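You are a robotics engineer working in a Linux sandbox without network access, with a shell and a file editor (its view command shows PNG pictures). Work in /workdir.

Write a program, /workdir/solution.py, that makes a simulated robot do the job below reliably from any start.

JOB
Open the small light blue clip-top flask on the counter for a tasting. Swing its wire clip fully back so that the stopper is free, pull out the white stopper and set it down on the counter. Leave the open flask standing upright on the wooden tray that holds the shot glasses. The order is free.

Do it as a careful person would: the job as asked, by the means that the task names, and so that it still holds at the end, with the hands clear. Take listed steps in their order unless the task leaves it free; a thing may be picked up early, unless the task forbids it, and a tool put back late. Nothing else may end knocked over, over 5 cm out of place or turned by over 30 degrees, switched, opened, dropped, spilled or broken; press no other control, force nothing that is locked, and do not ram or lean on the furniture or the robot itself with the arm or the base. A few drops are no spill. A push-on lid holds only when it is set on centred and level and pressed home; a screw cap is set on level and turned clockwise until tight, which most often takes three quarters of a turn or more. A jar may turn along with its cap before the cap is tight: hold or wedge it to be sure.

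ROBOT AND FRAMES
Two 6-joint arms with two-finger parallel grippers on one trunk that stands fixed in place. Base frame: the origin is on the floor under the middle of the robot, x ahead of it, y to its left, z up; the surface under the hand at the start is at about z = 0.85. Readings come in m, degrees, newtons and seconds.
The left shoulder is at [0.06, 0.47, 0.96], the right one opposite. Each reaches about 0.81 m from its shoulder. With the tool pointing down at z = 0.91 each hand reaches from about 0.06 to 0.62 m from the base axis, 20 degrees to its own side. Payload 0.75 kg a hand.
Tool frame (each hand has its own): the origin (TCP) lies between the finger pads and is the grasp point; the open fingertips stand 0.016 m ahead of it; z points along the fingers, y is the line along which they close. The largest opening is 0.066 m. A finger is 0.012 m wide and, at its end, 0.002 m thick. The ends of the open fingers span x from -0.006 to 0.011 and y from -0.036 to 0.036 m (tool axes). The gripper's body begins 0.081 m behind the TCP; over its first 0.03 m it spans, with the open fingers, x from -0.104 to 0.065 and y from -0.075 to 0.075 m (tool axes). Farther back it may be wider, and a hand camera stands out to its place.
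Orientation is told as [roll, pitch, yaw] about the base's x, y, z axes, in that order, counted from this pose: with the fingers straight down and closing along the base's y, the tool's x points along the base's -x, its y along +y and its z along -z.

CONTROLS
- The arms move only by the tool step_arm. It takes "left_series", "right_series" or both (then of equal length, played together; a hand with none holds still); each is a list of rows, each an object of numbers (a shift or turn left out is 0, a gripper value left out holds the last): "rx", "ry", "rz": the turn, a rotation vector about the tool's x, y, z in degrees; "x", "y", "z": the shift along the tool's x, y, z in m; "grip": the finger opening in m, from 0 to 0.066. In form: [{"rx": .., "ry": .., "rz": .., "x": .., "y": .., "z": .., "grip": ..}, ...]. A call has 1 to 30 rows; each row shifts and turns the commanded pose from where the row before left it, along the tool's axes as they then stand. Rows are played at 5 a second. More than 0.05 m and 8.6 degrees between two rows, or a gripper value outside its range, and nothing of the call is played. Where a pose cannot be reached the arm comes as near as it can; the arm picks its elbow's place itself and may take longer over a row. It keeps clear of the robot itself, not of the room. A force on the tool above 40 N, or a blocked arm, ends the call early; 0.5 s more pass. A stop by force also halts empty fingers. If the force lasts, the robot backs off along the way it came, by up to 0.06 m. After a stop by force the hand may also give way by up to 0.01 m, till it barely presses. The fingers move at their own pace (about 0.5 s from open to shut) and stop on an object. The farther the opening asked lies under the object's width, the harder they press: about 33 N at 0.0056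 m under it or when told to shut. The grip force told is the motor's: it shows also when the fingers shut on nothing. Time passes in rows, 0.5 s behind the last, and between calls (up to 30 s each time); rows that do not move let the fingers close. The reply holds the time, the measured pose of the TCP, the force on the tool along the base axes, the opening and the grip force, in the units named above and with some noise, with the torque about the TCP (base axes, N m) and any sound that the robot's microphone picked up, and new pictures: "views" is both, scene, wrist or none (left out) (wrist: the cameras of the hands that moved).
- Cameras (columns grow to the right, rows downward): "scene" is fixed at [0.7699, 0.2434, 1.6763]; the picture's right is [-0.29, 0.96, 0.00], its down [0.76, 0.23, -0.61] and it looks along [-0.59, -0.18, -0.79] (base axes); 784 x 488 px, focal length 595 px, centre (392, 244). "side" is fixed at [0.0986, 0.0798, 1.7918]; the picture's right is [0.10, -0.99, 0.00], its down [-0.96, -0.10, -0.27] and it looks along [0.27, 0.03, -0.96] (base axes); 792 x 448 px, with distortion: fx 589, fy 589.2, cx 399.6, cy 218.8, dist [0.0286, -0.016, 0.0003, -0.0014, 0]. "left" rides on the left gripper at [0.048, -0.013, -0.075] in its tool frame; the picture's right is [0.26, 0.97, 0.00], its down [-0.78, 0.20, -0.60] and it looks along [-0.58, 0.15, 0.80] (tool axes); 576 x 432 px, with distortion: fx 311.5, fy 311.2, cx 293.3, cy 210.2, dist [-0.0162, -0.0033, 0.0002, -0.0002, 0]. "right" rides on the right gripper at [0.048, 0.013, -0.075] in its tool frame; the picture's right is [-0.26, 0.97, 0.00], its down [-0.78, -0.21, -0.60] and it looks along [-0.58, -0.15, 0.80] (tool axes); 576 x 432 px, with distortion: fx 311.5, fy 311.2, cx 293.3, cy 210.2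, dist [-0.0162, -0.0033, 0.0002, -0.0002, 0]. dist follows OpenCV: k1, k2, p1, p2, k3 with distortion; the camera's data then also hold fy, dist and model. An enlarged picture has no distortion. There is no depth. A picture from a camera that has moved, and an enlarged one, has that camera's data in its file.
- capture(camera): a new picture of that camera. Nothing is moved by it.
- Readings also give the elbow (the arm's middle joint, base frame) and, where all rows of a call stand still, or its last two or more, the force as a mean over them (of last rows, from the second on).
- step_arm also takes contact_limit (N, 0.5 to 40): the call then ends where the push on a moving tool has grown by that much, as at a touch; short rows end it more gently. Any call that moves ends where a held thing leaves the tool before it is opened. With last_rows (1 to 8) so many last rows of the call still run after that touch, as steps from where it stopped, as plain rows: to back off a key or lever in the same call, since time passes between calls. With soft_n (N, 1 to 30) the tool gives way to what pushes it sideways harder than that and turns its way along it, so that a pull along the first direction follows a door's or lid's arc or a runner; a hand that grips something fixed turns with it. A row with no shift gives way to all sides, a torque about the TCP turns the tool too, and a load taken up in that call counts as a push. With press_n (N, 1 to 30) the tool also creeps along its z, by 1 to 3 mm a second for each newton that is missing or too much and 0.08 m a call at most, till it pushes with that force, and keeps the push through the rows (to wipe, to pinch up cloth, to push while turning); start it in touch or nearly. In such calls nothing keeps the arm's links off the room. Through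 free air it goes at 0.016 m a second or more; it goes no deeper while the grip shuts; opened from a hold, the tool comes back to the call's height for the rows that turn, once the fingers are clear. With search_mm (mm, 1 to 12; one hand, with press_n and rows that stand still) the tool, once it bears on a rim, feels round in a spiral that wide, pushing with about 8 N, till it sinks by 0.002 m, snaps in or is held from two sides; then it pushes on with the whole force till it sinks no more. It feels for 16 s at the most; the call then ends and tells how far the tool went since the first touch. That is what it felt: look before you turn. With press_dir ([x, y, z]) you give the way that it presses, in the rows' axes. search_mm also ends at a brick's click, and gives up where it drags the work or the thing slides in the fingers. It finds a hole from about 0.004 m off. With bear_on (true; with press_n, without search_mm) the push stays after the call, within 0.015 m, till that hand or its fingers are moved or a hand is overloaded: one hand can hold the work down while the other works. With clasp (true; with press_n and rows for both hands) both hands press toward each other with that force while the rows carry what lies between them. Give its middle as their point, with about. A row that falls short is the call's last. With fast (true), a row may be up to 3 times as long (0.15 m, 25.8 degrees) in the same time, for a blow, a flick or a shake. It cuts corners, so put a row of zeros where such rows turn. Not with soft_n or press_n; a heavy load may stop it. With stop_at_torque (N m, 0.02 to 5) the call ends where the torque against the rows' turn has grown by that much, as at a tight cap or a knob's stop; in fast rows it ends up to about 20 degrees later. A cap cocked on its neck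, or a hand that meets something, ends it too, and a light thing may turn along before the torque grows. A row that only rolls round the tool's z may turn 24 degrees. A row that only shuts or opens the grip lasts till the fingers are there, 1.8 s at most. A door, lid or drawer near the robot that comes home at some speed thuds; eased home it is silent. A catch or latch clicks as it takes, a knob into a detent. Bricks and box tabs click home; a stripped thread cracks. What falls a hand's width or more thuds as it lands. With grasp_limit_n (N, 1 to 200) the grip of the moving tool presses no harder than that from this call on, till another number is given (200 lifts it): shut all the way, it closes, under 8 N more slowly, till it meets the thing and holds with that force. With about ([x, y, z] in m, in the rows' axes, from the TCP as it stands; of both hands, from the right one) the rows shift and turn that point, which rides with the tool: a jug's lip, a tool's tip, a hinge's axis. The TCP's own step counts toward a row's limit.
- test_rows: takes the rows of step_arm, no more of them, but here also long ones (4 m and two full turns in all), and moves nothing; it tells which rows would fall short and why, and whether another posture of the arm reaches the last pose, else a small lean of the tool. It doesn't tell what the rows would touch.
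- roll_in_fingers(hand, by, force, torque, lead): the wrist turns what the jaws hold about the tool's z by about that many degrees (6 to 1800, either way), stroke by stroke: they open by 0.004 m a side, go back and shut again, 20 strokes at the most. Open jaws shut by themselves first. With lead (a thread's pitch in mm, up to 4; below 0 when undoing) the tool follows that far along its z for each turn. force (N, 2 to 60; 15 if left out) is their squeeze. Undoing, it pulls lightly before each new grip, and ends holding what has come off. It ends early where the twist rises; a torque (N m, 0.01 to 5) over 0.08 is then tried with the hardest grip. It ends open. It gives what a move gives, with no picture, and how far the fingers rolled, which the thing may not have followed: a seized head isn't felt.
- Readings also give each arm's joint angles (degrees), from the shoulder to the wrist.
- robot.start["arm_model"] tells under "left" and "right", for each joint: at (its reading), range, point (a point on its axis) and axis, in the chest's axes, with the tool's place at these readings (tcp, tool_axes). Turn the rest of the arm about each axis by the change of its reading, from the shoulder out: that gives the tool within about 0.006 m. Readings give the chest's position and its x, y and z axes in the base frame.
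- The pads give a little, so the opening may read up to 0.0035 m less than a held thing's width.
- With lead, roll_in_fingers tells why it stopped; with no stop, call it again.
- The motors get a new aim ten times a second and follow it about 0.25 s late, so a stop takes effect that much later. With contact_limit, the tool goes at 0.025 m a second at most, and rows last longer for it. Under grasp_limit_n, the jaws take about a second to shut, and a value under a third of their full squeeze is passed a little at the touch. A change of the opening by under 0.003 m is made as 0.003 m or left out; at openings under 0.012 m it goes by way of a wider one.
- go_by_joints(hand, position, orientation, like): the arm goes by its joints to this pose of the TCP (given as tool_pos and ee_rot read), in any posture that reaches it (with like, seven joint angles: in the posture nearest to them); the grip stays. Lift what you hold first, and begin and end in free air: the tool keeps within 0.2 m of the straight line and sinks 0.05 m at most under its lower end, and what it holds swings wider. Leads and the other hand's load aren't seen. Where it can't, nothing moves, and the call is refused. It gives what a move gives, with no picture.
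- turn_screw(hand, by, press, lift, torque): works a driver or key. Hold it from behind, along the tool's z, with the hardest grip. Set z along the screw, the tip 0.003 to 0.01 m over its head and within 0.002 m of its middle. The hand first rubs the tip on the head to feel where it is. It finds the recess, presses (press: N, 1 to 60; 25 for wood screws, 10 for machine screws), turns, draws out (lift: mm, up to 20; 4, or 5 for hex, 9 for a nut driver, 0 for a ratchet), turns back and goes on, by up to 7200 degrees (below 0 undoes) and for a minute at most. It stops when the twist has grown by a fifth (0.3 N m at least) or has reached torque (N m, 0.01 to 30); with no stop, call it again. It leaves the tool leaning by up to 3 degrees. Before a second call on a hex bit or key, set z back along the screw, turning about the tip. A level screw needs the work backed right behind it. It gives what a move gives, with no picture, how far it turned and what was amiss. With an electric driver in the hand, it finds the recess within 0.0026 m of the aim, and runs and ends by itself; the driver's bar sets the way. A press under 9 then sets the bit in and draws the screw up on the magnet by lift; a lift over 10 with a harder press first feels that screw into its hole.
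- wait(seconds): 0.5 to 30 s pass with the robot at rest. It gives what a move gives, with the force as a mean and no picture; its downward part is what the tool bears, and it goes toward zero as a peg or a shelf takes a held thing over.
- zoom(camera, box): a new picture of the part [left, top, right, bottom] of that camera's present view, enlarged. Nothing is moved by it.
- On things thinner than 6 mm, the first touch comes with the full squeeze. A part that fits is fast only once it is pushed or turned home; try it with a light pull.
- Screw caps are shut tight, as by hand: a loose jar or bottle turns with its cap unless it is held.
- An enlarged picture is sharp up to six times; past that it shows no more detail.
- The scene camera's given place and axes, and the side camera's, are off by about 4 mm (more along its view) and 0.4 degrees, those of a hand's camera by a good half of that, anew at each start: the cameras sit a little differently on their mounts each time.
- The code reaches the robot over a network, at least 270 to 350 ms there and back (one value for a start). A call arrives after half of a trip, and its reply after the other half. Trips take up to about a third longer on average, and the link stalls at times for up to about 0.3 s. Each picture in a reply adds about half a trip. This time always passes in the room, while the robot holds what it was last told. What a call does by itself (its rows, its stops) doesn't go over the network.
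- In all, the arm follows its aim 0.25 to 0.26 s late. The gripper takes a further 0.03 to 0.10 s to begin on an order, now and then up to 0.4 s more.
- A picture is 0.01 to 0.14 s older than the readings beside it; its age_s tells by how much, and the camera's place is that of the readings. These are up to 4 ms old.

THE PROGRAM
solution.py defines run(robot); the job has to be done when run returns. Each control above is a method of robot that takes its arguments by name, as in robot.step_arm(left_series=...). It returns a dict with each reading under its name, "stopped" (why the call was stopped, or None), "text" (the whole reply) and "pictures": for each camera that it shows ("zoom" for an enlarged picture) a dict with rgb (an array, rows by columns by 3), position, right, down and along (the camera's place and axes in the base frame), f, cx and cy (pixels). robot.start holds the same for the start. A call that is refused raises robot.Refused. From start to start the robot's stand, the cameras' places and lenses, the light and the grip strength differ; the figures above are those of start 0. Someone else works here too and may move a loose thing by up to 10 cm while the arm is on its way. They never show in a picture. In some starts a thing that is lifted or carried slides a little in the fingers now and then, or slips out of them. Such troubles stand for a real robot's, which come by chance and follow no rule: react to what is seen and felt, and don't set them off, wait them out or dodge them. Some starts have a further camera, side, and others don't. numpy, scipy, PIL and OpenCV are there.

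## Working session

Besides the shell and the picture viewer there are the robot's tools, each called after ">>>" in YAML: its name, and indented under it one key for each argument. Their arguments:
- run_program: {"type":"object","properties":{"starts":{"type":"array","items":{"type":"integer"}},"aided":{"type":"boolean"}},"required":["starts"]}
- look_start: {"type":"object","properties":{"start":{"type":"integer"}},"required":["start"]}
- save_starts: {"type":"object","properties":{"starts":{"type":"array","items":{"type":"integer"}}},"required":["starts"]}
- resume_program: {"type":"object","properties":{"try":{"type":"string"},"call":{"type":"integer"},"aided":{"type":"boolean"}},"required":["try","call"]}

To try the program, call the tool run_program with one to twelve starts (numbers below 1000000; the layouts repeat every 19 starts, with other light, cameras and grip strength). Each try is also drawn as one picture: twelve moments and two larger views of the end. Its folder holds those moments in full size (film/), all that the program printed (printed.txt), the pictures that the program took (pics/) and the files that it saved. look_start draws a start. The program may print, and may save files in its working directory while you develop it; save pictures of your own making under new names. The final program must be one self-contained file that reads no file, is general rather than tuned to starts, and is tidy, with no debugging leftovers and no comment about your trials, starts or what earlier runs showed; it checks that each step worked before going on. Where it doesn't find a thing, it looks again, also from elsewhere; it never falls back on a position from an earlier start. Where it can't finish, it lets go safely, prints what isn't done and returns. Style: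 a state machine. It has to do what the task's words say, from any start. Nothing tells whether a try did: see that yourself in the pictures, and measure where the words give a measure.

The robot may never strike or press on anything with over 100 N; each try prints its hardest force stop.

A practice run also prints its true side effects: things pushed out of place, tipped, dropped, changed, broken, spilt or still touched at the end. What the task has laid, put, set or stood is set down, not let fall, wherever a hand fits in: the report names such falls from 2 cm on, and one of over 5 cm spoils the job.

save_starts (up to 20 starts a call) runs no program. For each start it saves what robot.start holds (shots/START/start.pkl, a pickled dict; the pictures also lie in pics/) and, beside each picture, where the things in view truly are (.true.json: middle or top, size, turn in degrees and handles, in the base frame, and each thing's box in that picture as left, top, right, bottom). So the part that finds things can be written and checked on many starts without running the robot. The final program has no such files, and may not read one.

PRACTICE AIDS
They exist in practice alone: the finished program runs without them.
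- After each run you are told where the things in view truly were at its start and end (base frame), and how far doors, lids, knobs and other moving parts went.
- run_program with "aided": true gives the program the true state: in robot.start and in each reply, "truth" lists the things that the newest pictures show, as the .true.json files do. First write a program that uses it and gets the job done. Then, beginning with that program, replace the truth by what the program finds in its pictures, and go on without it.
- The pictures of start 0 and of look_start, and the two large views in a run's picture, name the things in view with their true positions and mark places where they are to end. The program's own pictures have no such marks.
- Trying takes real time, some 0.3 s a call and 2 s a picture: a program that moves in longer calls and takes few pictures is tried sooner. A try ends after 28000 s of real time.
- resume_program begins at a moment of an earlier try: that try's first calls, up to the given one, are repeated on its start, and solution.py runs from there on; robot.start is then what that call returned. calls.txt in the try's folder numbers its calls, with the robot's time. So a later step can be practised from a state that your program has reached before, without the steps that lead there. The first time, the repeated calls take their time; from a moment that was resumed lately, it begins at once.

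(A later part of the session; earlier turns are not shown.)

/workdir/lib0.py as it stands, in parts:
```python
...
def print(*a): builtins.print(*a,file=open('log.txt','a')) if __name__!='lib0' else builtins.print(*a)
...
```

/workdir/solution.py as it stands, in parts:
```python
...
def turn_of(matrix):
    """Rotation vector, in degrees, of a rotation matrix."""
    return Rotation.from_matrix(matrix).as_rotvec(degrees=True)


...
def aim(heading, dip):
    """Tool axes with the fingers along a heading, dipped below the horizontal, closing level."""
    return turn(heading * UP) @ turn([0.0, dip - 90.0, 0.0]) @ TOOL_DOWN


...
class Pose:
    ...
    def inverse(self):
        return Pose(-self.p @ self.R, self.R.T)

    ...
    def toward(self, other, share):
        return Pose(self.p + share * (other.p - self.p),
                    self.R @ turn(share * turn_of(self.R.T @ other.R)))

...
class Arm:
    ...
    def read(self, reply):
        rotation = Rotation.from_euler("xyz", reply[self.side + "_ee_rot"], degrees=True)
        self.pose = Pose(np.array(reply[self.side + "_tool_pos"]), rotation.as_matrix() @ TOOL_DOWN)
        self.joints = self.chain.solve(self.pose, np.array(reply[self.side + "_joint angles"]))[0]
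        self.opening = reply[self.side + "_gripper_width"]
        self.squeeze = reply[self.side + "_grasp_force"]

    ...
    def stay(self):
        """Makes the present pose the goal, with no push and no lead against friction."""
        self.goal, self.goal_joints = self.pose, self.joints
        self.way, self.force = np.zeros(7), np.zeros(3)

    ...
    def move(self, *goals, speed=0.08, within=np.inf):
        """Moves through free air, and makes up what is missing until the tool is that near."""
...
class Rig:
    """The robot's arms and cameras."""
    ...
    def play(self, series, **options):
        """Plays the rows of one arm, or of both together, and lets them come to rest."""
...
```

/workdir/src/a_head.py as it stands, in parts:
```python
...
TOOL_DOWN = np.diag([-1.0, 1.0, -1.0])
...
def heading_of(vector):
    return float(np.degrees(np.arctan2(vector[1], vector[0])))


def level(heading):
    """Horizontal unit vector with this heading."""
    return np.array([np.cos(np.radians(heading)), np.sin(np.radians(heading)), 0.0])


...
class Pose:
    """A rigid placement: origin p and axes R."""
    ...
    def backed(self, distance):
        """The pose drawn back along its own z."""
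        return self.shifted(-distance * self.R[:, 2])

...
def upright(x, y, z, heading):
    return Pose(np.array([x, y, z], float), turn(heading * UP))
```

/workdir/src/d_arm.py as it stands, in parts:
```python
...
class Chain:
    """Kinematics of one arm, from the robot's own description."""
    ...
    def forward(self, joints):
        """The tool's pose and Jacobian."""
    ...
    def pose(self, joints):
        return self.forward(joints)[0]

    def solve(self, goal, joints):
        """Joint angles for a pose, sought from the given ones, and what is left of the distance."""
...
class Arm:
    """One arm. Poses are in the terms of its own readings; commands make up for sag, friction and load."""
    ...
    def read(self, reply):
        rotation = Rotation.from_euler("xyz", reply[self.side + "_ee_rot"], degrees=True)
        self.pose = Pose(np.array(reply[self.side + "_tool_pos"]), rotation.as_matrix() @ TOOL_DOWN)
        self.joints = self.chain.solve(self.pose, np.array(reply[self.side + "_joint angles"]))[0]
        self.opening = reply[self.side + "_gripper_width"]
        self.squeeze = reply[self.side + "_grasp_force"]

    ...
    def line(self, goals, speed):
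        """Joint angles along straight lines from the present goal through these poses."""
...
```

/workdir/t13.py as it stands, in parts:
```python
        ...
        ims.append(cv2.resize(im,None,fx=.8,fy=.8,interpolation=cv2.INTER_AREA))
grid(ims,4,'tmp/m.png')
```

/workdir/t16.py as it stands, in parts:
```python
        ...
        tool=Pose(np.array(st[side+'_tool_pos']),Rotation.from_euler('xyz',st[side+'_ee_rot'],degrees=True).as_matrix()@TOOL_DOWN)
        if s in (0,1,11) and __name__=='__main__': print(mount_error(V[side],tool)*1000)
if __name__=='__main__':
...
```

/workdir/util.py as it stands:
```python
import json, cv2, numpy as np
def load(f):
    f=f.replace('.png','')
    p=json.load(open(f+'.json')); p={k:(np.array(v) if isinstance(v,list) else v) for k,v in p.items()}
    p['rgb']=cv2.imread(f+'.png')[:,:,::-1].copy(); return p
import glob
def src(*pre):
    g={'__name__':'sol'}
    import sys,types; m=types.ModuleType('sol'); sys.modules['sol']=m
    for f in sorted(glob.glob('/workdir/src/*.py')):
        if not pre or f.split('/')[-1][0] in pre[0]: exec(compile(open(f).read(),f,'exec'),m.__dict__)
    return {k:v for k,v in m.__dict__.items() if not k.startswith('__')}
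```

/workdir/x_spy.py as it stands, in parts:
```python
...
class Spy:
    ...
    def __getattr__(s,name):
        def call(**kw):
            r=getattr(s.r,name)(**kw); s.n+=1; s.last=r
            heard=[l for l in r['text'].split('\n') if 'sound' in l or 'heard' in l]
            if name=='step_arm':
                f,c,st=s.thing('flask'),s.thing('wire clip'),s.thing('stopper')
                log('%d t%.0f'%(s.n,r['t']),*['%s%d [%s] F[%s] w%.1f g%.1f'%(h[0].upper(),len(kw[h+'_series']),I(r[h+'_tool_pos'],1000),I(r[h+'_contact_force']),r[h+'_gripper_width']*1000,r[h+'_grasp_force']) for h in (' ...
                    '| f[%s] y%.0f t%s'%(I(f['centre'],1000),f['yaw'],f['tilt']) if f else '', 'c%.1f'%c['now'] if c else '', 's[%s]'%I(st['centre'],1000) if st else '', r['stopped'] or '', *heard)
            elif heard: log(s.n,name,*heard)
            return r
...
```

```bash
cd /workdir && cat > t19.py <<'EOF'
from util import *; import pickle
globals().update(src('abcd')); np.set_printoptions(suppress=True,linewidth=220,precision=2)
def data(n):
    rec,st=pickle.load(open('runs/023_start%d/rec.pkl'%n,'rb')); out={}
    for s in ('left','right'):
        ch=Chain(st,s); Q=[];C=[];W=[];Js=[]
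        for cur,r in rec:
            P=Pose(np.array(r[s+'_tool_pos']),Rotation.from_euler("xyz", r[s + "_ee_rot"], degrees=True).as_matrix() @ TOOL_DOWN)
            q=ch.solve(P,np.array(r[s+'_joint angles']))[0]; Q.append(q); C.append(ch.solve(Pose(*cur[s]),q)[0]); W.append(np.r_[r[s+'_contact_force'],r[s+'_torque']]); Js.append(ch.forward(q)[1])
        out[s]=tuple(np.array(a) for a in (Q,C,W,Js))
    return out
def plot(xs,ys,xr,yr,t,w=250,h=170):
    im=np.full((h,w,3),255,np.uint8); f=lambda x,y:(int((x-xr[0])/(xr[1]-xr[0])*w),int(h-(y-yr[0])/(yr[1]-yr[0])*h))
    cv2.line(im,f(xr[0],0),f(xr[1],0),(200,200,200)); cv2.rectangle(im,(0,0),(w-1,h-1),(0,0,0))
    for x,y,c in zip(xs,ys,((255,0,0),(0,0,255),(0,150,0))):
        p=[f(a,b) for a,b in zip(x,y)]
        for a,b in zip(p,p[1:]): cv2.line(im,a,b,c,1,cv2.LINE_AA); cv2.circle(im,b,2,c,-1)
    cv2.putText(im,t,(3,12),0,.4,(0,0,0)); return im
if __name__=='__main__':
    rows=[]
    for n in (1,2,3,4,6,7):
        D=data(n)
        for s in ('left','right'):
            Q,C,W,Js=D[s]; E=C-Q; T=-np.einsum('nij,ni->nj',Js,W)
            for sl in (slice(-72,-37),slice(-35,None)):
                e=E[sl]; lo=e[19:22].mean(0); hi=e[-3:].mean(0)
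                print(n,s[0],'q',Q[sl][0].round(0),'sag',(lo+hi)/2,'fr',(hi-lo)/2)
            if n in (1,2):
                sl=slice(-72,-37); k=np.arange(35)
                rows.append(np.hstack([plot([k,k,k],[E[sl,j],np.degrees(T[sl,j]/Arm.STIFFNESS[j]),Q[sl,j]-Q[sl,j][0]],(0,35),(-r,r),'%d %s j%d +-%g'%(n,s,j,r)) for j,r in ((0,.7),(1,3),(3,1.5),(4,.7),(5,.7),(6,.7))]))
    cv2.imwrite('tmp/m.png',np.vstack(rows))
EOF
python3 t19.py
```

```text
1 l q [ 28.  36.   0.  58.  58.  55. -73.] sag [-0.01 -1.69  0.    0.21  0.24 -0.04 -0.21] fr [ 0.07  0.78  0.   -0.09 -0.04  0.11  0.08]
1 l q [ 35.   7.   0. 102.  69.  42. -88.] sag [-0.07 -1.03  0.   -0.03  0.26  0.12 -0.09] fr [ 0.12  0.9   0.    0.5   0.13  0.01 -0.16]
1 r q [ 19.  46.   0.  34.  39.  79. -61.] sag [ 0.01 -1.56  0.    0.21  0.09 -0.03 -0.2 ] fr [ 0.01  1.    0.    0.09  0.14  0.03 -0.13]
1 r q [ 29.   5.   0.  97.  43.  54. -70.] sag [-0.02 -0.88  0.   -0.28 -0.05  0.15  0.22] fr [ 0.04  0.77  0.    0.39  0.13  0.13 -0.04]
2 l q [ 28.  36.   0.  57.  58.  55. -73.] sag [ 0.02 -1.67  0.    0.04  0.05  0.   -0.  ] fr [ 0.06  0.87  0.    0.23  0.07 -0.04  0.01]
2 l q [ 35.   7.   0. 102.  69.  42. -87.] sag [-0.02 -0.96  0.   -0.01  0.19 -0.06 -0.1 ] fr [ 0.05  1.03  0.    0.16 -0.15  0.15  0.15]
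2 r q [ 19.  46.   0.  33.  39.  79. -60.] sag [ 0.03 -2.35  0.    1.33  0.22 -0.76 -0.5 ] fr [ 0.12  0.58  0.    0.13  0.01 -0.05 -0.2 ]
2 r q [ 28.   5.   0.  97.  43.  54. -70.] sag [-0.05 -1.08  0.   -0.04  0.04 -0.06 -0.03] fr [ 0.11  0.89  0.    0.36 -0.    0.09  0.08]
3 l q [ 28.  36.   0.  58.  58.  55. -73.] sag [-0.02 -1.74  0.    0.04  0.25 -0.05 -0.03] fr [ 0.13  0.74  0.    0.11 -0.03  0.04  0.11]
3 l q [ 35.   7.   0. 102.  69.  42. -88.] sag [-0.07 -1.06  0.   -0.07  0.06  0.12  0.05] fr [ 0.11  0.89  0.    0.42 -0.05 -0.    0.12]
3 r q [ 19.  45.   0.  34.  39.  79. -61.] sag [ 0.02 -2.    0.    0.73  0.18 -0.37 -0.27] fr [0.03 0.91 0.   0.04 0.05 0.02 0.04]
3 r q [ 28.   5.   0.  97.  43.  55. -70.] sag [-0.01 -0.99  0.   -0.15 -0.03  0.07  0.18] fr [0.1  0.95 0.   0.2  0.03 0.15 0.14]
4 l q [ 28.  36.   0.  57.  58.  55. -73.] sag [-0.01 -1.86  0.    0.11  0.07 -0.06 -0.02] fr [ 0.08  0.66  0.    0.23 -0.03 -0.16 -0.03]
4 l q [ 35.   7.   0. 102.  70.  42. -89.] sag [-0.06 -1.1   0.   -0.06  0.18  0.    0.03] fr [0.06 0.94 0.   0.45 0.06 0.17 0.04]
4 r q [ 19.  46.   0.  33.  39.  79. -61.] sag [ 0.07 -1.87  0.    0.64 -0.08 -0.3  -0.26] fr [ 0.03  1.2   0.   -0.04  0.07  0.08 -0.05]
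4 r q [ 28.   5.   0.  97.  43.  55. -70.] sag [ 0.29 -1.06  0.   -0.33 -0.41 -0.08  0.63] fr [ 0.12  1.    0.    0.22 -0.05  0.    0.1 ]
6 l q [ 28.  36.   0.  57.  58.  55. -73.] sag [ 0.04 -1.89  0.    0.27  0.3  -0.17 -0.18] fr [ 0.13  0.8   0.    0.19 -0.09 -0.05  0.11]
6 l q [ 35.   6.   0. 103.  69.  41. -88.] sag [ 0.08 -0.96  0.   -0.17 -0.01  0.06  0.25] fr [ 0.09  0.95  0.    0.25 -0.11  0.12  0.17]
6 r q [ 19.  46.   0.  34.  40.  79. -61.] sag [ 0.56 -2.13  0.    0.06 -0.82 -0.3   0.31] fr [ 0.06  1.07  0.    0.22  0.07 -0.04 -0.04]
6 r q [ 28.   5.   0.  97.  43.  56. -71.] sag [ 0.94 -1.48  0.   -0.22 -1.15 -0.73  1.12] fr [-0.01  0.92  0.    0.3   0.18  0.14 -0.01]
7 l q [ 28.  36.   0.  58.  58.  55. -73.] sag [-0.01 -1.76  0.    0.27  0.27 -0.15 -0.09] fr [ 0.08  0.75  0.    0.16  0.08  0.01 -0.04]
7 l q [ 35.   7.   0. 102.  69.  42. -88.] sag [-0.06 -1.    0.   -0.29  0.04  0.12  0.1 ] fr [ 0.05  0.86  0.    0.35 -0.09  0.17  0.06]
7 r q [ 19.  45.   0.  35.  39.  78. -61.] sag [ 0.05 -1.64  0.    0.41  0.   -0.16 -0.19] fr [ 0.06  1.18  0.   -0.59  0.13  0.37  0.11]
7 r q [ 28.   5.   0.  97.  42.  54. -70.] sag [ 0.11 -0.79  0.   -0.34 -0.17  0.07  0.28] fr [ 0.11  0.91  0.    0.32 -0.05  0.15  0.04]
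```

View /workdir/tmp/m.png

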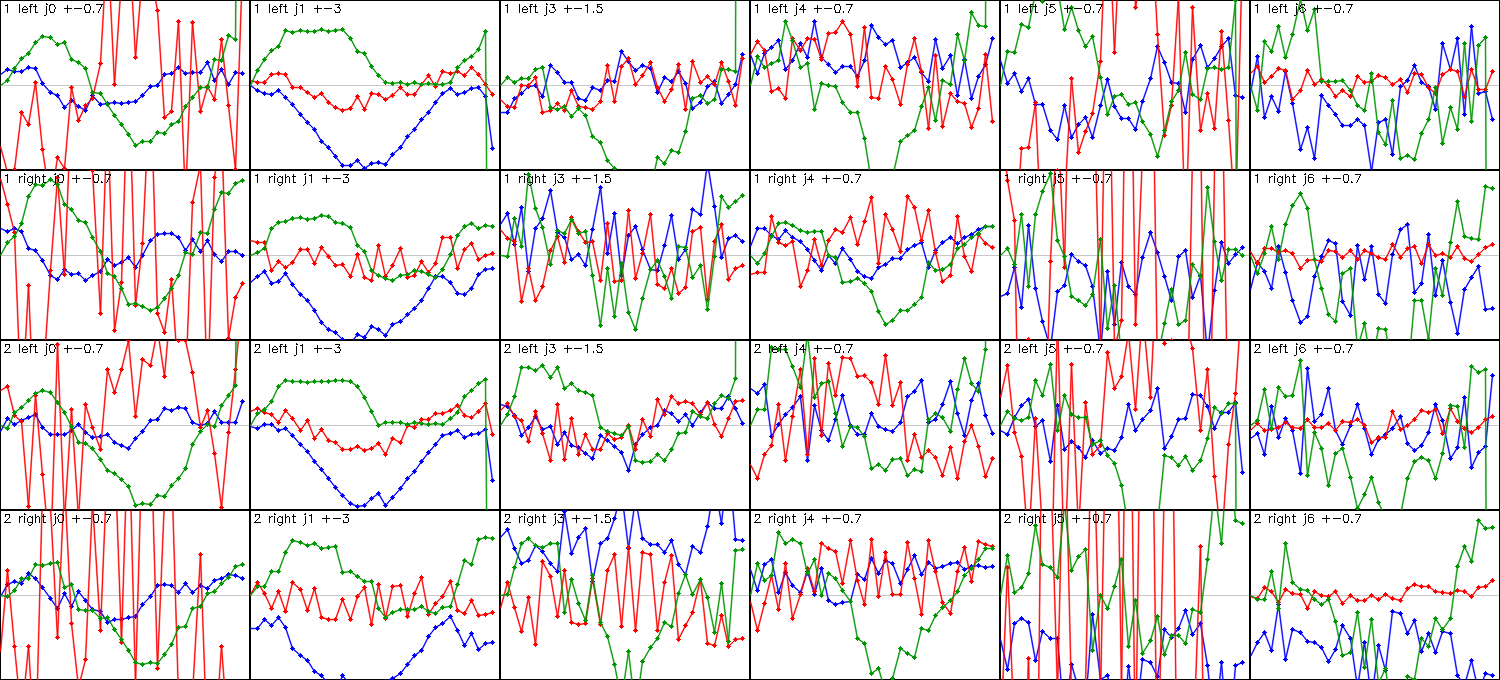

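```bash
cd /workdir && cat > t20.py <<'EOF'
from t19 import *
rec,st=pickle.load(open('runs/023_start2/rec.pkl','rb')); D=data(2); s='right'
Q,C,W,Js=D[s]; ch=Chain(st,s)
for i in range(len(rec)-72,len(rec)-48):
    cur,r=rec[i]; P=ch.pose(np.array(r[s+'_joint angles']))
    print((np.array(r[s+'_tool_pos'])-cur[s][0])*1000,r[s+'_ee_rot'],r[s+'_joint angles'],(Q[i]-r[s+'_joint angles'])[[0,1,3,4,5,6]].round(1),C[i][[1,3]],W[i][:3].round(0))
print(rec[-1][1]['text'][:1500])
for n in (1,2,3,4,6,7):
    st=pickle.load(open('runs/023_start%d/rec.pkl'%n,'rb'))[1]; print(n,[(st[s+'_tool_pos'],st[s+'_ee_rot']) for s in ('left','right')])
EOF
python3 t20.py
```

```text
[ 2.04  0.4  -7.11] [1.5, -44.5, 79.0] [19.4, 46.0, 0.0, 33.3, 39.0, 78.8, -60.4] [-0.   0.1 -0.2 -0.   0.1 -0. ] [44.95 34.14] [-12.  -5.  -2.]
[ 1.75 -0.16 -6.21] [2.3, -44.4, 78.7] [19.4, 46.3, 0.0, 33.3, 39.2, 79.1, -60.5] [-0.1  0.1 -0.2  0.   0.1  0. ] [45.25 34.29] [2. 0. 4.]
[ 2.48 -1.01 -4.82] [2.5, -44.2, 78.4] [19.4, 46.4, 0.0, 33.6, 39.1, 78.9, -60.5] [-0.  0.  0.  0.  0.  0.] [45.55 34.44] [-12.  -5.  -1.]
[ 2.35 -0.95 -9.04] [3.9, -43.7, 77.4] [19.5, 46.8, 0.0, 34.3, 39.2, 78.9, -60.3] [ 0.   0.1 -0.3 -0.1  0.1  0.1] [45.85 34.59] [-23.  -8.  -7.]
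[ 2.14 -1.18 -5.16] [4.1, -43.9, 77.6] [19.5, 46.9, 0.0, 34.2, 39.5, 79.0, -60.5] [-0.   0.1 -0.1 -0.   0.1 -0. ] [46.15 34.74] [-5. -1.  1.]
[ 1.86 -1.2  -7.99] [5.5, -43.3, 76.6] [19.6, 47.6, 0.0, 34.0, 39.4, 79.5, -60.0] [ 0.  0.  0.  0. -0.  0.] [46.45 34.89] [-32. -12.  -9.]
[  2.64   0.12 -16.06] [5.4, -43.3, 76.7] [19.6, 48.0, 0.0, 34.1, 39.4, 79.1, -60.3] [ 0.   0.  -0.1  0.   0.1 -0. ] [46.15 34.74] [21.  8.  6.]
[  1.85   1.05 -19.84] [5.3, -43.3, 76.8] [19.6, 47.9, 0.0, 34.1, 39.4, 79.1, -60.4] [ 0.   0.1 -0.1  0.   0.   0. ] [45.85 34.59] [13.  4.  3.]
[  1.58   1.49 -23.02] [4.9, -43.2, 77.0] [19.6, 47.9, 0.0, 34.0, 39.2, 79.1, -60.4] [ 0. -0.  0. -0. -0.  0.] [45.55 34.44] [-7. -2. -5.]
[  2.05   1.04 -20.81] [4.1, -43.6, 77.8] [19.5, 47.8, 0.0, 33.0, 39.3, 79.5, -60.5] [-0.1  0.1 -0.2 -0.   0.2  0. ] [45.25 34.29] [18.  6.  4.]
[  2.34   1.6  -27.01] [3.9, -43.4, 77.6] [19.5, 47.8, 0.0, 33.4, 39.0, 79.1, -60.5] [-0. -0.  0. -0.  0.  0.] [44.95 34.14] [-7. -3. -8.]
[  3.06   1.17 -28.51] [3.7, -43.7, 77.6] [19.3, 47.8, 0.0, 33.1, 39.1, 79.2, -60.5] [-0.1  0.  -0.1  0.1  0.   0. ] [44.65 33.99] [-9. -1. -8.]
[  2.91   2.15 -31.02] [3.2, -43.8, 78.1] [19.3, 47.7, 0.0, 32.9, 39.1, 79.2, -60.6] [-0.1  0.1 -0.2  0.   0.1 -0. ] [44.35 33.84] [-8. -1. -9.]
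[  2.99   2.64 -29.44] [2.0, -44.2, 78.6] [19.3, 47.0, 0.0, 33.2, 39.0, 78.6, -60.9] [-0.1 -0.1  0.3  0.  -0.1 -0. ] [44.05 33.7 ] [17.  6.  0.]
[  2.8    2.94 -29.45] [1.4, -44.3, 79.2] [19.2, 46.9, 0.0, 32.7, 38.9, 78.9, -60.9] [-0.   0.  -0.1  0.   0.   0. ] [43.75 33.54] [-8. -3. -9.]
[  3.14   3.46 -30.58] [0.9, -44.3, 79.2] [19.2, 46.8, 0.0, 32.4, 38.7, 78.8, -60.6] [-0.  -0.  -0.  -0.1  0.   0. ] [43.45 33.39] [24.  8.  3.]
[  3.2    3.48 -30.21] [-0.2, -44.5, 80.3] [19.1, 46.6, 0.0, 32.0, 38.6, 78.9, -61.1] [-0.   0.  -0.1 -0.   0.1  0.1] [43.15 33.24] [31. 11.  7.]
[  3.69   3.31 -30.84] [-0.6, -44.5, 80.3] [19.0, 46.4, 0.0, 31.6, 38.4, 79.0, -60.7] [-0.   0.2 -0.3 -0.1  0.2  0.1] [42.85 33.09] [ -7.  -2. -10.]
[  3.62   3.16 -29.48] [-1.8, -44.9, 81.0] [18.9, 45.6, 0.0, 32.3, 38.4, 78.4, -61.2] [ 0.   0.1 -0.2 -0.   0.1  0. ] [42.55 32.94] [35. 12.  9.]
[  3.57   2.91 -24.12] [-3.2, -45.2, 82.0] [18.8, 45.4, 0.0, 31.0, 38.2, 78.9, -61.0] [ 0.  -0.1  0.1 -0.  -0.  -0. ] [42.25 32.79] [-14.  -4. -10.]
[  4.52   1.96 -26.78] [-2.6, -45.0, 81.6] [18.8, 45.6, 0.0, 31.8, 38.3, 78.5, -61.4] [-0.  -0.1  0.1 -0.  -0.1 -0. ] [42.55 32.94] [32. 11.  8.]
[  3.99   1.51 -25.04] [-1.8, -45.0, 81.1] [18.8, 45.6, 0.0, 32.2, 38.5, 78.5, -61.3] [ 0.  0. -0.  0.  0. -0.] [42.85 33.09] [30. 10.  8.]
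[  3.7    0.08 -22.31] [-1.2, -44.8, 80.6] [18.8, 45.5, 0.0, 32.6, 38.5, 78.5, -61.1] [-0.   0.1 -0.2  0.   0.2  0. ] [43.15 33.24] [-16.  -6.  -9.]
[  4.34  -0.24 -19.38] [-1.2, -44.8, 80.5] [18.9, 45.6, 0.0, 32.7, 38.5, 78.4, -61.2] [-0.  -0.  -0.1 -0.   0.   0.1] [43.45 33.39] [10.  2.  2.]
t: 124.8
left_tool_pos: [0.3918, 0.0765, 1.0533]
left_ee_rot: [-3.9, -61.6, -77.3]
left_contact_force: [-2.9, 1.0, 4.0]
left_mean force: [-2.75, 0.63, 3.9]
left_torque: [0.12, -0.23, 0.34]
left_gripper_width: 0.066
left_grasp_force: 0.1
left_joint angles: [35.6, 6.9, 0.0, 103.1, 69.5, 42.7, -87.3]
left_elbow: [0.1372, 0.4149, 1.2512]
right_tool_pos: [0.4122, -0.1479, 1.0471]
right_ee_rot: [1.1, -44.8, 79.3]
right_contact_force: [-0.1, -0.1, 4.1]
right_mean force: [0.06, -0.36, 3.64]
right_torque: [0.16, -0.21, -0.2]
right_gripper_width: 0.066
right_grasp_force: 0.0
right_joint angles: [29.0, 4.8, 0.0, 97.7, 42.8, 54.6, -69.2]
right_elbow: [0.134, -0.429, 1.2539]
left joints allow a turn about the tool's z of: [80.0, -260.0]
right joints allow a turn about the tool's z of: [240.0, -100.0]
chest position: [-0.0001, 0.0001, 0.96]
chest axes: [[1.0, 0.0, 0.0], [0.0, 1.0, 0.0], [0.0, 0.0, 1.0]]
1 [([0.2692, 0.1096, 1.139], [0.7, 0.3, 0.0]), ([0.2794, -0.0792, 1.107], [-0.7, 0.3, -0.1])]
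2 [([0.2787, 0.082, 1.1074], [0.7, 0.3, -0.1]), ([0.3134, -0.1649, 1.1072], [-0.6, 0.6, 0.0])]
3 [([0.2723, 0.1002, 1.107], [0.8, 0.4, -0.1]), ([0.2599, -0.1301, 1.1077], [-0.6, 0.3, 0.0])]
4 [([0.264, 0.1214, 1.1075], [0.7, 0.4, 0.1]), ([0.2755, -0.0895, 1.1075], [-0.6, 0.5, 0.1])]
6 [([0.2763, 0.0895, 1.1073], [0.8, 0.4, -0.1]), ([0.3173, -0.7303, 1.0948], [1.5, 1.5, -0.1])]
7 [([0.2587, 0.1317, 1.1447], [0.7, 0.4, 0.0]), ([0.2756, -0.0912, 1.1075], [-0.6, 0.4, 0.0])]
```

```bash
cd /workdir && cat > t21.py <<'EOF'
from util import *; import pickle,types
globals().update(src()); np.set_printoptions(suppress=True,linewidth=220,precision=3)
rec,st=pickle.load(open('runs/023_start2/rec.pkl','rb'))
print(st['arm_model']['right'])
A={s:types.SimpleNamespace(chain=Chain(st,s),q=np.array(rec[-1][1][s+'_joint angles'])) for s in ('left','right')}
for y in (-.12,-.09,-.06,-.03,-.01,.03,.06):
    o=[]
    for x in (.30,.35,.39,.44,.49,.55):
        f=upright(x,y,.85,180); e=[]
        for s,S in (('left',AT_NECK),('left',AT_BODY),('right',OVER_CATCH),('right',AT_STOPPER)):
            q,m=A[s].chain.solve(S.at(A[s],flask=f),A[s].q); e.append('%3.0f'%q[3] if m<.002 else '  -')
        o.append(' '.join(e))
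    print('%5.2f'%y,' | '.join(o))
EOF
python3 t21.py
```

```text
{'at': [50.25, 8.96, 0.0, 69.53, 0.11, 102.36, 50.18], 'range': [[-175.0, 175.0], [-104.0, 70.0], [0.0, 0.0], [2.0, 178.0], [-175.0, 175.0], [-105.0, 126.0], [-175.0, 175.0]], 'point': [[0.06, -0.47, -0.0481], [0.06, -0.47, 0.0], [0.06, -0.47, 0.0], [0.1275, -0.3888, 0.2871], [0.2528, -0.2382, 0.327], [0.3155, -0.1628, 0.3469], [0.3143, -0.1639, 0.2422]], 'axis': [[0.0, 0.0, 1.0], [-0.7688, 0.6394, 0.0], [0.0, 0.0, 0.0], [-0.7688, 0.6394, 0.0], [0.6266, 0.7534, 0.1995], [-0.7691, 0.6392, 0.0019], [-0.0109, -0.0102, -0.9999]], 'slides': [False, False, False, False, False, False, False], 'tcp': [0.3134, -0.1649, 0.1472], 'tool_axes': [[-0.9999, -0.0008, 0.0101], [-0.0009, 0.9999, -0.0102], [-0.0101, -0.0102, -0.9999]]}
-0.12  82  91 119 116 |  74  83 111 108 |  66  75 104 100 |  51  63  94  89 |  24  46  81  75 |   -   -  63  54
-0.09  90  98 115 112 |  82  90 107 104 |  75  83 100  96 |  62  72  90  85 |  44  57  77  71 |   -  22  57  47
-0.06  98 105 110 107 |  90  97 103  99 |  83  90  95  91 |  71  79  85  80 |  56  66  72  65 |  16  42  51  38
-0.03 104 111 105 102 |  97 103  98  94 |  89  96  90  86 |  79  86  80  74 |  65  73  66  58 |  40  52  42  22
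-0.01 108 115 101  98 | 101 107  94  90 |  94 100  87  82 |  83  90  75  69 |  70  77  61  53 |  47  58  33   -
 0.03 116 122  93  90 | 108 114  85  81 | 101 107  78  73 |  91  97  66  59 |  78  85  50  38 |  59  67   -   -
 0.06 121 127  86  82 | 113 119  78  73 | 106 112  70  64 |  96 101  57  49 |  84  89  37   - |  65  72   -   -
```

```bash
cd /workdir && cat > e13.py <<'EOF'

import pickle
def run(robot):
    rig=Rig(robot); L,R=rig.arms['left'],rig.arms['right']; rec=[]; out=open('log.txt','w')
    for a in (L,R):
        p=a.pose.p+[0,0,.01]
        r=robot.go_by_joints(hand=a.side,position=p.tolist(),orientation=[0,0,0],like=a.joints.tolist()); a.read(r); a.stay(); a.command=Pose(p,TOOL_DOWN)
        print(p,r['text'][:300] if a is L else '',a.pose.p,r[a.side+'_ee_rot'],file=out)
        for i in range(3):
            rig.play({a:[{'x':0.}]}); print(a.pose.p,file=out)
    P=lambda x,y,z,h,d:Pose(np.array([x,y,z]),aim(h,d))
    for pl,pr in ((P(.3,.1,1.1,0,90),P(.3,-.2,1.1,40,70)),(P(.52,.05,1.06,-80,28),P(.56,-.15,1.05,80,45)),(P(.40,.08,1.06,-80,28),P(.42,-.15,1.05,80,45)),(P(.40,-.0,1.0,-80,28),P(.42,-.2,.9,90,45)),(P(.45,.16,.97,-70,28),P(.35,-.25,.9,90,45)),(P(.40,.2,1.05,-70,28),P(.45,-.25,1.09,90,45)),(P(.33,-.03,1.05,-80,28),P(.5,-.12,1.02,90,45))):
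        L.move(pl); R.move(pr)
        q={a:a.chain.solve(a.command,a.joints)[0] for a in (L,R)}
        for k in (-1,.6,.8,1,-.6,-.8,-1):
            ser={}
            for a in (L,R):
                qc=q[a]+k*np.array([.6,1.8,0,1.2,.6,.6,.6]); end=a.chain.pose(qc); ser[a]=[]; c0=a.command
                for u in (.33,.66,1):
                    e=c0.toward(end,u); st=a.command.inverse()@e; a.command=e
                    ser[a]+=[dict(zip(("x","y","z","rx","ry","rz"),np.append(st.p,turn_of(st.R)).tolist()))]
                a.qc=qc
            rig.play(ser); rec.append([(a.qc,a.joints) for a in (L,R)])
    pickle.dump(rec,open('rec.pkl','wb'))
EOF
cat src/[a-d]_*.py e13.py > solution.py
```

```text
(no output)
```

>>> run_program:
  starts: [6,3]
  aided: true

```text
start 6: the program ran to its end; ended at 141 s after 72 calls; force stops 0; side effects: none; picture: runs/024_start6/film.png
truly, at the start (base frame, m): wire clip middle [0.39, -0.06, 0.988], turned to 0.0 degrees (shut 0.0, open 85.0); blue clip top flask middle [0.386, -0.06, 0.92], turned -90.0 degrees; wooden tray middle [0.43, 0.2, 0.881], turned -90.0 degrees; bottle stopper middle [0.39, -0.06, 0.991], turned -90.0 degrees; kitchen scale tare button middle [0.504, -0.805, 0.869], slid to -0.0 (shut 0.0, open 0.002); shot glass middle [0.39, 0.31, 0.889], turned -90.0 degrees; ceramic tasting cup middle [0.53, -0.6, 0.879], turned -90.0 degrees; kitchen scale middle [0.59, -0.75, 0.859], turned -90.0 degrees; funnel middle [0.53, -0.96, 0.912], turned -60.0 degrees; shot glass middle [0.49, 0.31, 0.889], turned -90.0 degrees; certificate card middle [0.55, -0.5, 0.85], its own corners [[0.508, -0.439, 0.85], [0.516, -0.566, 0.85], [0.592, -0.561, 0.85], [0.583, -0.434, 0.85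]], 100% lying open; screw cap middle [0.53, -1.1, 1.01], turned -90.0 degrees; second top base unit drawer middle [0.429, -0.955, 0.735], slid to 0.0 (shut 0.0, open 0.475)
truly, at the end (base frame, m): wire clip middle [0.39, -0.06, 0.988], turned to 0.0 degrees (shut 0.0, open 85.0); blue clip top flask middle [0.386, -0.06, 0.92], turned -90.0 degrees; wooden tray middle [0.43, 0.2, 0.881], turned -90.0 degrees; bottle stopper middle [0.39, -0.06, 0.991], turned -90.0 degrees; certificate card middle [0.53, -0.36, 0.85], its own corners [[0.499, -0.293, 0.85], [0.485, -0.419, 0.85], [0.561, -0.427, 0.85], [0.574, -0.301, 0.85]], 100% lying open; box lid middle [0.72, -0.34, 0.947], turned -95.0 degrees; gift box middle [0.72, -0.34, 0.898], turned -95.0 degrees; shot glass middle [0.39, 0.31, 0.889], turned -90.0 degrees; shot glass middle [0.49, 0.31, 0.889], turned -90.0 degrees; top base unit drawer middle [0.429, -0.405, 0.735], slid to 0.0 (shut 0.0, open 0.475); certificate card middle [0.55, -0.5, 0.85], its own corners [[0.508, -0.439, 0.85], [0.516, -0.566, 0.85], [0.592, -0.561, 0.85], [0.583, -0.434, 0.85]], 100% lying open; rubber stamp middle [0.74, -0.475, 0.889], turned -90.0 degrees
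truly, parts that move: wire clip turns from 0 (shut) to 85 (open) degrees: 0 at the start, 0 to 0 on the way, 0 at the end; kitchen scale tare button slides from 0 (shut) to 2 (open) mm: -0 at the start, -0 to -0 on the way, -0 at the end; second top base unit drawer slides from 0 (shut) to 475 (open) mm: 0 at the start, 0 to 0 on the way, 0 at the end; top base unit drawer slides from 0 (shut) to 475 (open) mm: 0 at the start, 0 to 0 on the way, 0 at the end; second base unit drawer slides from 0 (shut) to 475 (open) mm: 0 at the start, 0 to 0 on the way, 0 at the end

start 3: the program ran to its end; ended at 135 s after 71 calls; force stops 0; side effects: none; picture: runs/024_start3/film.png
truly, at the start (base frame, m): wire clip middle [0.39, -0.06, 0.988], turned to 0.0 degrees (shut 0.0, open 85.0); blue clip top flask middle [0.386, -0.06, 0.92], turned -90.0 degrees; wooden tray middle [0.43, 0.2, 0.881], turned -90.0 degrees; bottle stopper middle [0.39, -0.06, 0.991], turned -90.0 degrees; shot glass middle [0.39, 0.31, 0.889], turned -90.0 degrees; shot glass middle [0.49, 0.31, 0.889], turned -90.0 degrees; certificate card middle [0.53, -0.36, 0.85], its own corners [[0.499, -0.293, 0.85], [0.485, -0.419, 0.85], [0.561, -0.427, 0.85], [0.574, -0.301, 0.85]], 100% lying open
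truly, at the end (base frame, m): wire clip middle [0.39, -0.06, 0.988], turned to 0.0 degrees (shut 0.0, open 85.0); blue clip top flask middle [0.386, -0.06, 0.92], turned -90.0 degrees; wooden tray middle [0.43, 0.2, 0.881], turned -90.0 degrees; bottle stopper middle [0.39, -0.06, 0.991], turned -90.0 degrees; certificate card middle [0.53, -0.36, 0.85], its own corners [[0.499, -0.293, 0.85], [0.485, -0.419, 0.85], [0.561, -0.427, 0.85], [0.574, -0.301, 0.85]], 100% lying open; shot glass middle [0.39, 0.31, 0.889], turned -90.0 degrees; shot glass middle [0.49, 0.31, 0.889], turned -90.0 degrees; certificate card middle [0.55, -0.5, 0.85], its own corners [[0.508, -0.439, 0.85], [0.516, -0.566, 0.85], [0.592, -0.561, 0.85], [0.583, -0.434, 0.85]], 100% lying open
truly, parts that move: wire clip turns from 0 (shut) to 85 (open) degrees: 0 at the start, 0 to 0 on the way, 0 at the end
```

```bash
cd /workdir && cat runs/024_start6/log.txt; cat > t22.py <<'EOF'
from util import *; import pickle
globals().update(src('abcd')); np.set_printoptions(suppress=True,linewidth=220,precision=2)
st=pickle.load(open('runs/023_start2/rec.pkl','rb'))[1]; X=[];Y=[];Fr=[]
for n in (6,3):
    rec=np.array(pickle.load(open('runs/024_start%d/rec.pkl'%n,'rb')))
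    for k,s in enumerate(('left','right')):
        ch=Chain(st,s)
        for b in rec[:,k].reshape(-1,7,2,7):
            e=b[:,0]-b[:,1]; hi=e[1:4].mean(0); lo=e[4:].mean(0); q=b[:,1].mean(0); P=ch.pose(q); w=P.backed(.2).p-ch.shoulder; u=level(heading_of(w))
            X.append([q[1],w@u,(P.p-ch.shoulder)@u]); Y.append((hi+lo)/2); Fr.append((hi-lo)/2)
            print(n,s[0],q[[1,3]].round(),np.array(X[-1][1:]),'sag',Y[-1][[0,1,3,4,5,6]],'fr',Fr[-1][[0,1,3,4,5,6]])
X=np.array(X);Y=np.array(Y);Fr=np.array(Fr); print(Y.mean(0),Y.std(0),Fr.mean(0),Fr.std(0))
for cols in ([0],[1],[2],[0,1],[0,1,2]):
  for name,y in (('sag',Y[:,1]),('fr',Fr[:,1])):
    A=np.c_[X[:,cols],np.ones(len(X))]; c=np.linalg.lstsq(A,y,rcond=None)[0]; print(name,cols,c.round(4).tolist(),(A@c-y).std().round(3))
EOF
python3 t22.py
```

```text
[0.2763 0.0895 1.1173] t: 1.1
left_tool_pos: [0.2762, 0.0899, 1.1107]
left_ee_rot: [0.6, 0.3, -0.1]
left_contact_force: [-10.2, 17.7, -12.9]
left_torque: [-0.31, -0.11, -0.01]
left_gripper_width: 0.066
left_grasp_force: 0.0
left_joint angles: [60.4, 18.5, 0.0, 55.0, 0.0, 107.1, 60.3]
left_elbow: [0.1348, 0.3379, 1.225]
ri [0.2762 0.0899 1.1107] [0.6, 0.3, -0.1]
[0.2761 0.0897 1.1121]
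[0.2761 0.0897 1.1121]
[0.2761 0.0897 1.1121]
[ 0.3173 -0.7303  1.1048]  [ 0.3177 -0.7308  1.0948] [1.4, 1.3, -0.1]
[ 0.3177 -0.7308  1.0948]
[ 0.3177 -0.7308  1.0948]
[ 0.3177 -0.7308  1.0948]
6 l [17. 58.] [0.44 0.44] sag [-0.01 -1.14 -0.52 -0.03  0.08  0.06] fr [0.16 1.08 0.34 0.14 0.09 0.1 ]
6 l [30. 69.] [0.5  0.61] sag [-0.03 -1.48 -0.56  0.22  0.05  0.03] fr [0.13 1.23 0.34 0.21 0.15 0.08]
6 l [  5. 103.] [0.37 0.5 ] sag [-0.15 -0.97 -0.59  0.42  0.1  -0.21] fr [ 0.15  1.    0.34 -0.18  0.14  0.32]
6 l [21. 95.] [0.43 0.57] sag [-0.13 -1.19 -0.57  0.25  0.13 -0.14] fr [ 0.11  1.13  0.36 -0.1   0.19  0.23]
6 l [ 10. 115.] [0.36 0.48] sag [-0.08 -1.08 -0.54 -0.03  0.05  0.26] fr [0.14 1.02 0.47 0.09 0.13 0.04]
6 l [ -8. 121.] [0.29 0.41] sag [-0.01 -0.71 -0.46  0.46  0.09 -0.09] fr [ 0.11  0.83  0.45 -0.02  0.12  0.13]
6 l [13. 96.] [0.41 0.57] sag [ 0.03 -1.17 -0.61  0.26 -0.05 -0.06] fr [ 0.13  1.09  0.42  0.23  0.08 -0.14]
6 r [-11.  98.] [0.3  0.36] sag [-0.05 -0.83 -0.43  0.09 -0.09  0.  ] fr [0.06 0.88 0.31 0.04 0.25 0.12]
6 r [33. 56.] [0.51 0.58] sag [-0.07 -1.55 -0.33  0.4  -0.09 -0.11] fr [ 0.13  1.33 -0.04  0.04  0.2   0.12]
6 r [ 5. 96.] [0.38 0.47] sag [-0.05 -1.12 -0.43  0.33 -0.01  0.01] fr [0.14 1.01 0.4  0.02 0.11 0.13]
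6 r [ 19. 111.] [0.38 0.43] sag [-0.05 -1.05 -0.3   0.47  0.1  -0.38] fr [ 0.19  1.11  0.27 -0.03  0.21  0.24]
6 r [  4. 129.] [0.3  0.34] sag [ 0.09 -0.76 -0.4   0.35  0.02 -0.13] fr [ 0.11  0.95  0.26 -0.02  0.22  0.07]
6 r [ 9. 85.] [0.4  0.43] sag [ 0.06 -1.09 -0.36  0.4  -0.18 -0.05] fr [0.14 1.06 0.23 0.1  0.19 0.1 ]
6 r [28. 69.] [0.49 0.55] sag [ 0.05 -1.36 -0.31  0.33 -0.21 -0.  ] fr [0.09 1.31 0.09 0.17 0.31 0.14]
3 l [19. 57.] [0.45 0.45] sag [-0.03 -1.26 -0.42 -0.06  0.05 -0.04] fr [ 0.15  1.25  0.21  0.05  0.37 -0.01]
3 l [30. 68.] [0.5  0.61] sag [-0.07 -1.47 -0.52  0.49 -0.01 -0.19] fr [ 0.16  1.18  0.48 -0.02  0.14  0.15]
3 l [  6. 102.] [0.37 0.5 ] sag [-0.14 -1.13 -0.43  0.34  0.13 -0.05] fr [ 0.13  1.04  0.39 -0.04  0.24  0.28]
3 l [21. 95.] [0.43 0.57] sag [-0.11 -1.36 -0.43  0.39  0.13 -0.14] fr [ 0.16  1.12  0.41 -0.22  0.07  0.37]
3 l [ 10. 115.] [0.36 0.48] sag [-0.06 -1.03 -0.42  0.26  0.18 -0.05] fr [ 0.08  0.97  0.41 -0.2   0.2   0.36]
3 l [ -8. 121.] [0.29 0.41] sag [-0.04 -0.71 -0.41  0.48 -0.01 -0.08] fr [ 0.04  0.9   0.41 -0.    0.36 -0.01]
3 l [13. 96.] [0.41 0.57] sag [-0.1  -1.23 -0.45  0.54 -0.11 -0.33] fr [ 0.13  1.08  0.41 -0.38  0.24  0.42]
3 r [-13.  98.] [0.29 0.36] sag [ 0.05 -0.82 -0.39 -0.03 -0.09  0.08] fr [0.07 0.95 0.22 0.08 0.25 0.09]
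3 r [33. 56.] [0.52 0.58] sag [ 0.   -1.68 -0.24  0.28 -0.11 -0.04] fr [ 0.08  1.44 -0.    0.13  0.28  0.15]
3 r [ 4. 97.] [0.38 0.47] sag [-0.04 -1.16 -0.43  0.18 -0.11  0.  ] fr [ 0.05  1.02  0.31  0.12  0.18 -0.08]
3 r [ 18. 111.] [0.38 0.43] sag [ 0.02 -1.25 -0.39  0.11  0.08  0.24] fr [ 0.11  1.1   0.3  -0.07  0.18  0.15]
3 r [  4. 129.] [0.3  0.34] sag [ 0.07 -0.91 -0.28  0.3   0.1   0.02] fr [ 0.09  0.94  0.31 -0.01  0.06  0.05]
3 r [ 9. 85.] [0.4  0.43] sag [-0.02 -1.12 -0.37  0.55  0.01 -0.11] fr [0.1  1.03 0.32 0.14 0.14 0.11]
3 r [28. 70.] [0.49 0.55] sag [ 0.03 -1.47 -0.47  0.34 -0.05  0.04] fr [0.15 1.25 0.26 0.1  0.14 0.06]
[-0.03 -1.15  0.   -0.43  0.29  0.01 -0.05] [0.06 0.25 0.   0.09 0.18 0.1  0.13] [0.12 1.08 0.   0.31 0.01 0.19 0.13] [0.04 0.14 0.   0.13 0.14 0.08 0.13]
sag [0] [-0.0176, -0.9256] 0.098
fr [0] [0.0099, 0.9577] 0.057
sag [1] [-3.3529, 0.187] 0.075
fr [1] [1.8602, 0.3426] 0.051
sag [2] [-2.5037, 0.0597] 0.14
fr [2] [1.2426, 0.4838] 0.098
sag [0, 1] [-0.0041, -2.6436, -0.0435] 0.073
fr [0, 1] [0.0037, 1.2207, 0.5504] 0.048
sag [0, 1, 2] [-0.0043, -2.2845, -0.3318, -0.0239] 0.071
fr [0, 1, 2] [0.0035, 1.5432, -0.298, 0.5681] 0.046
```

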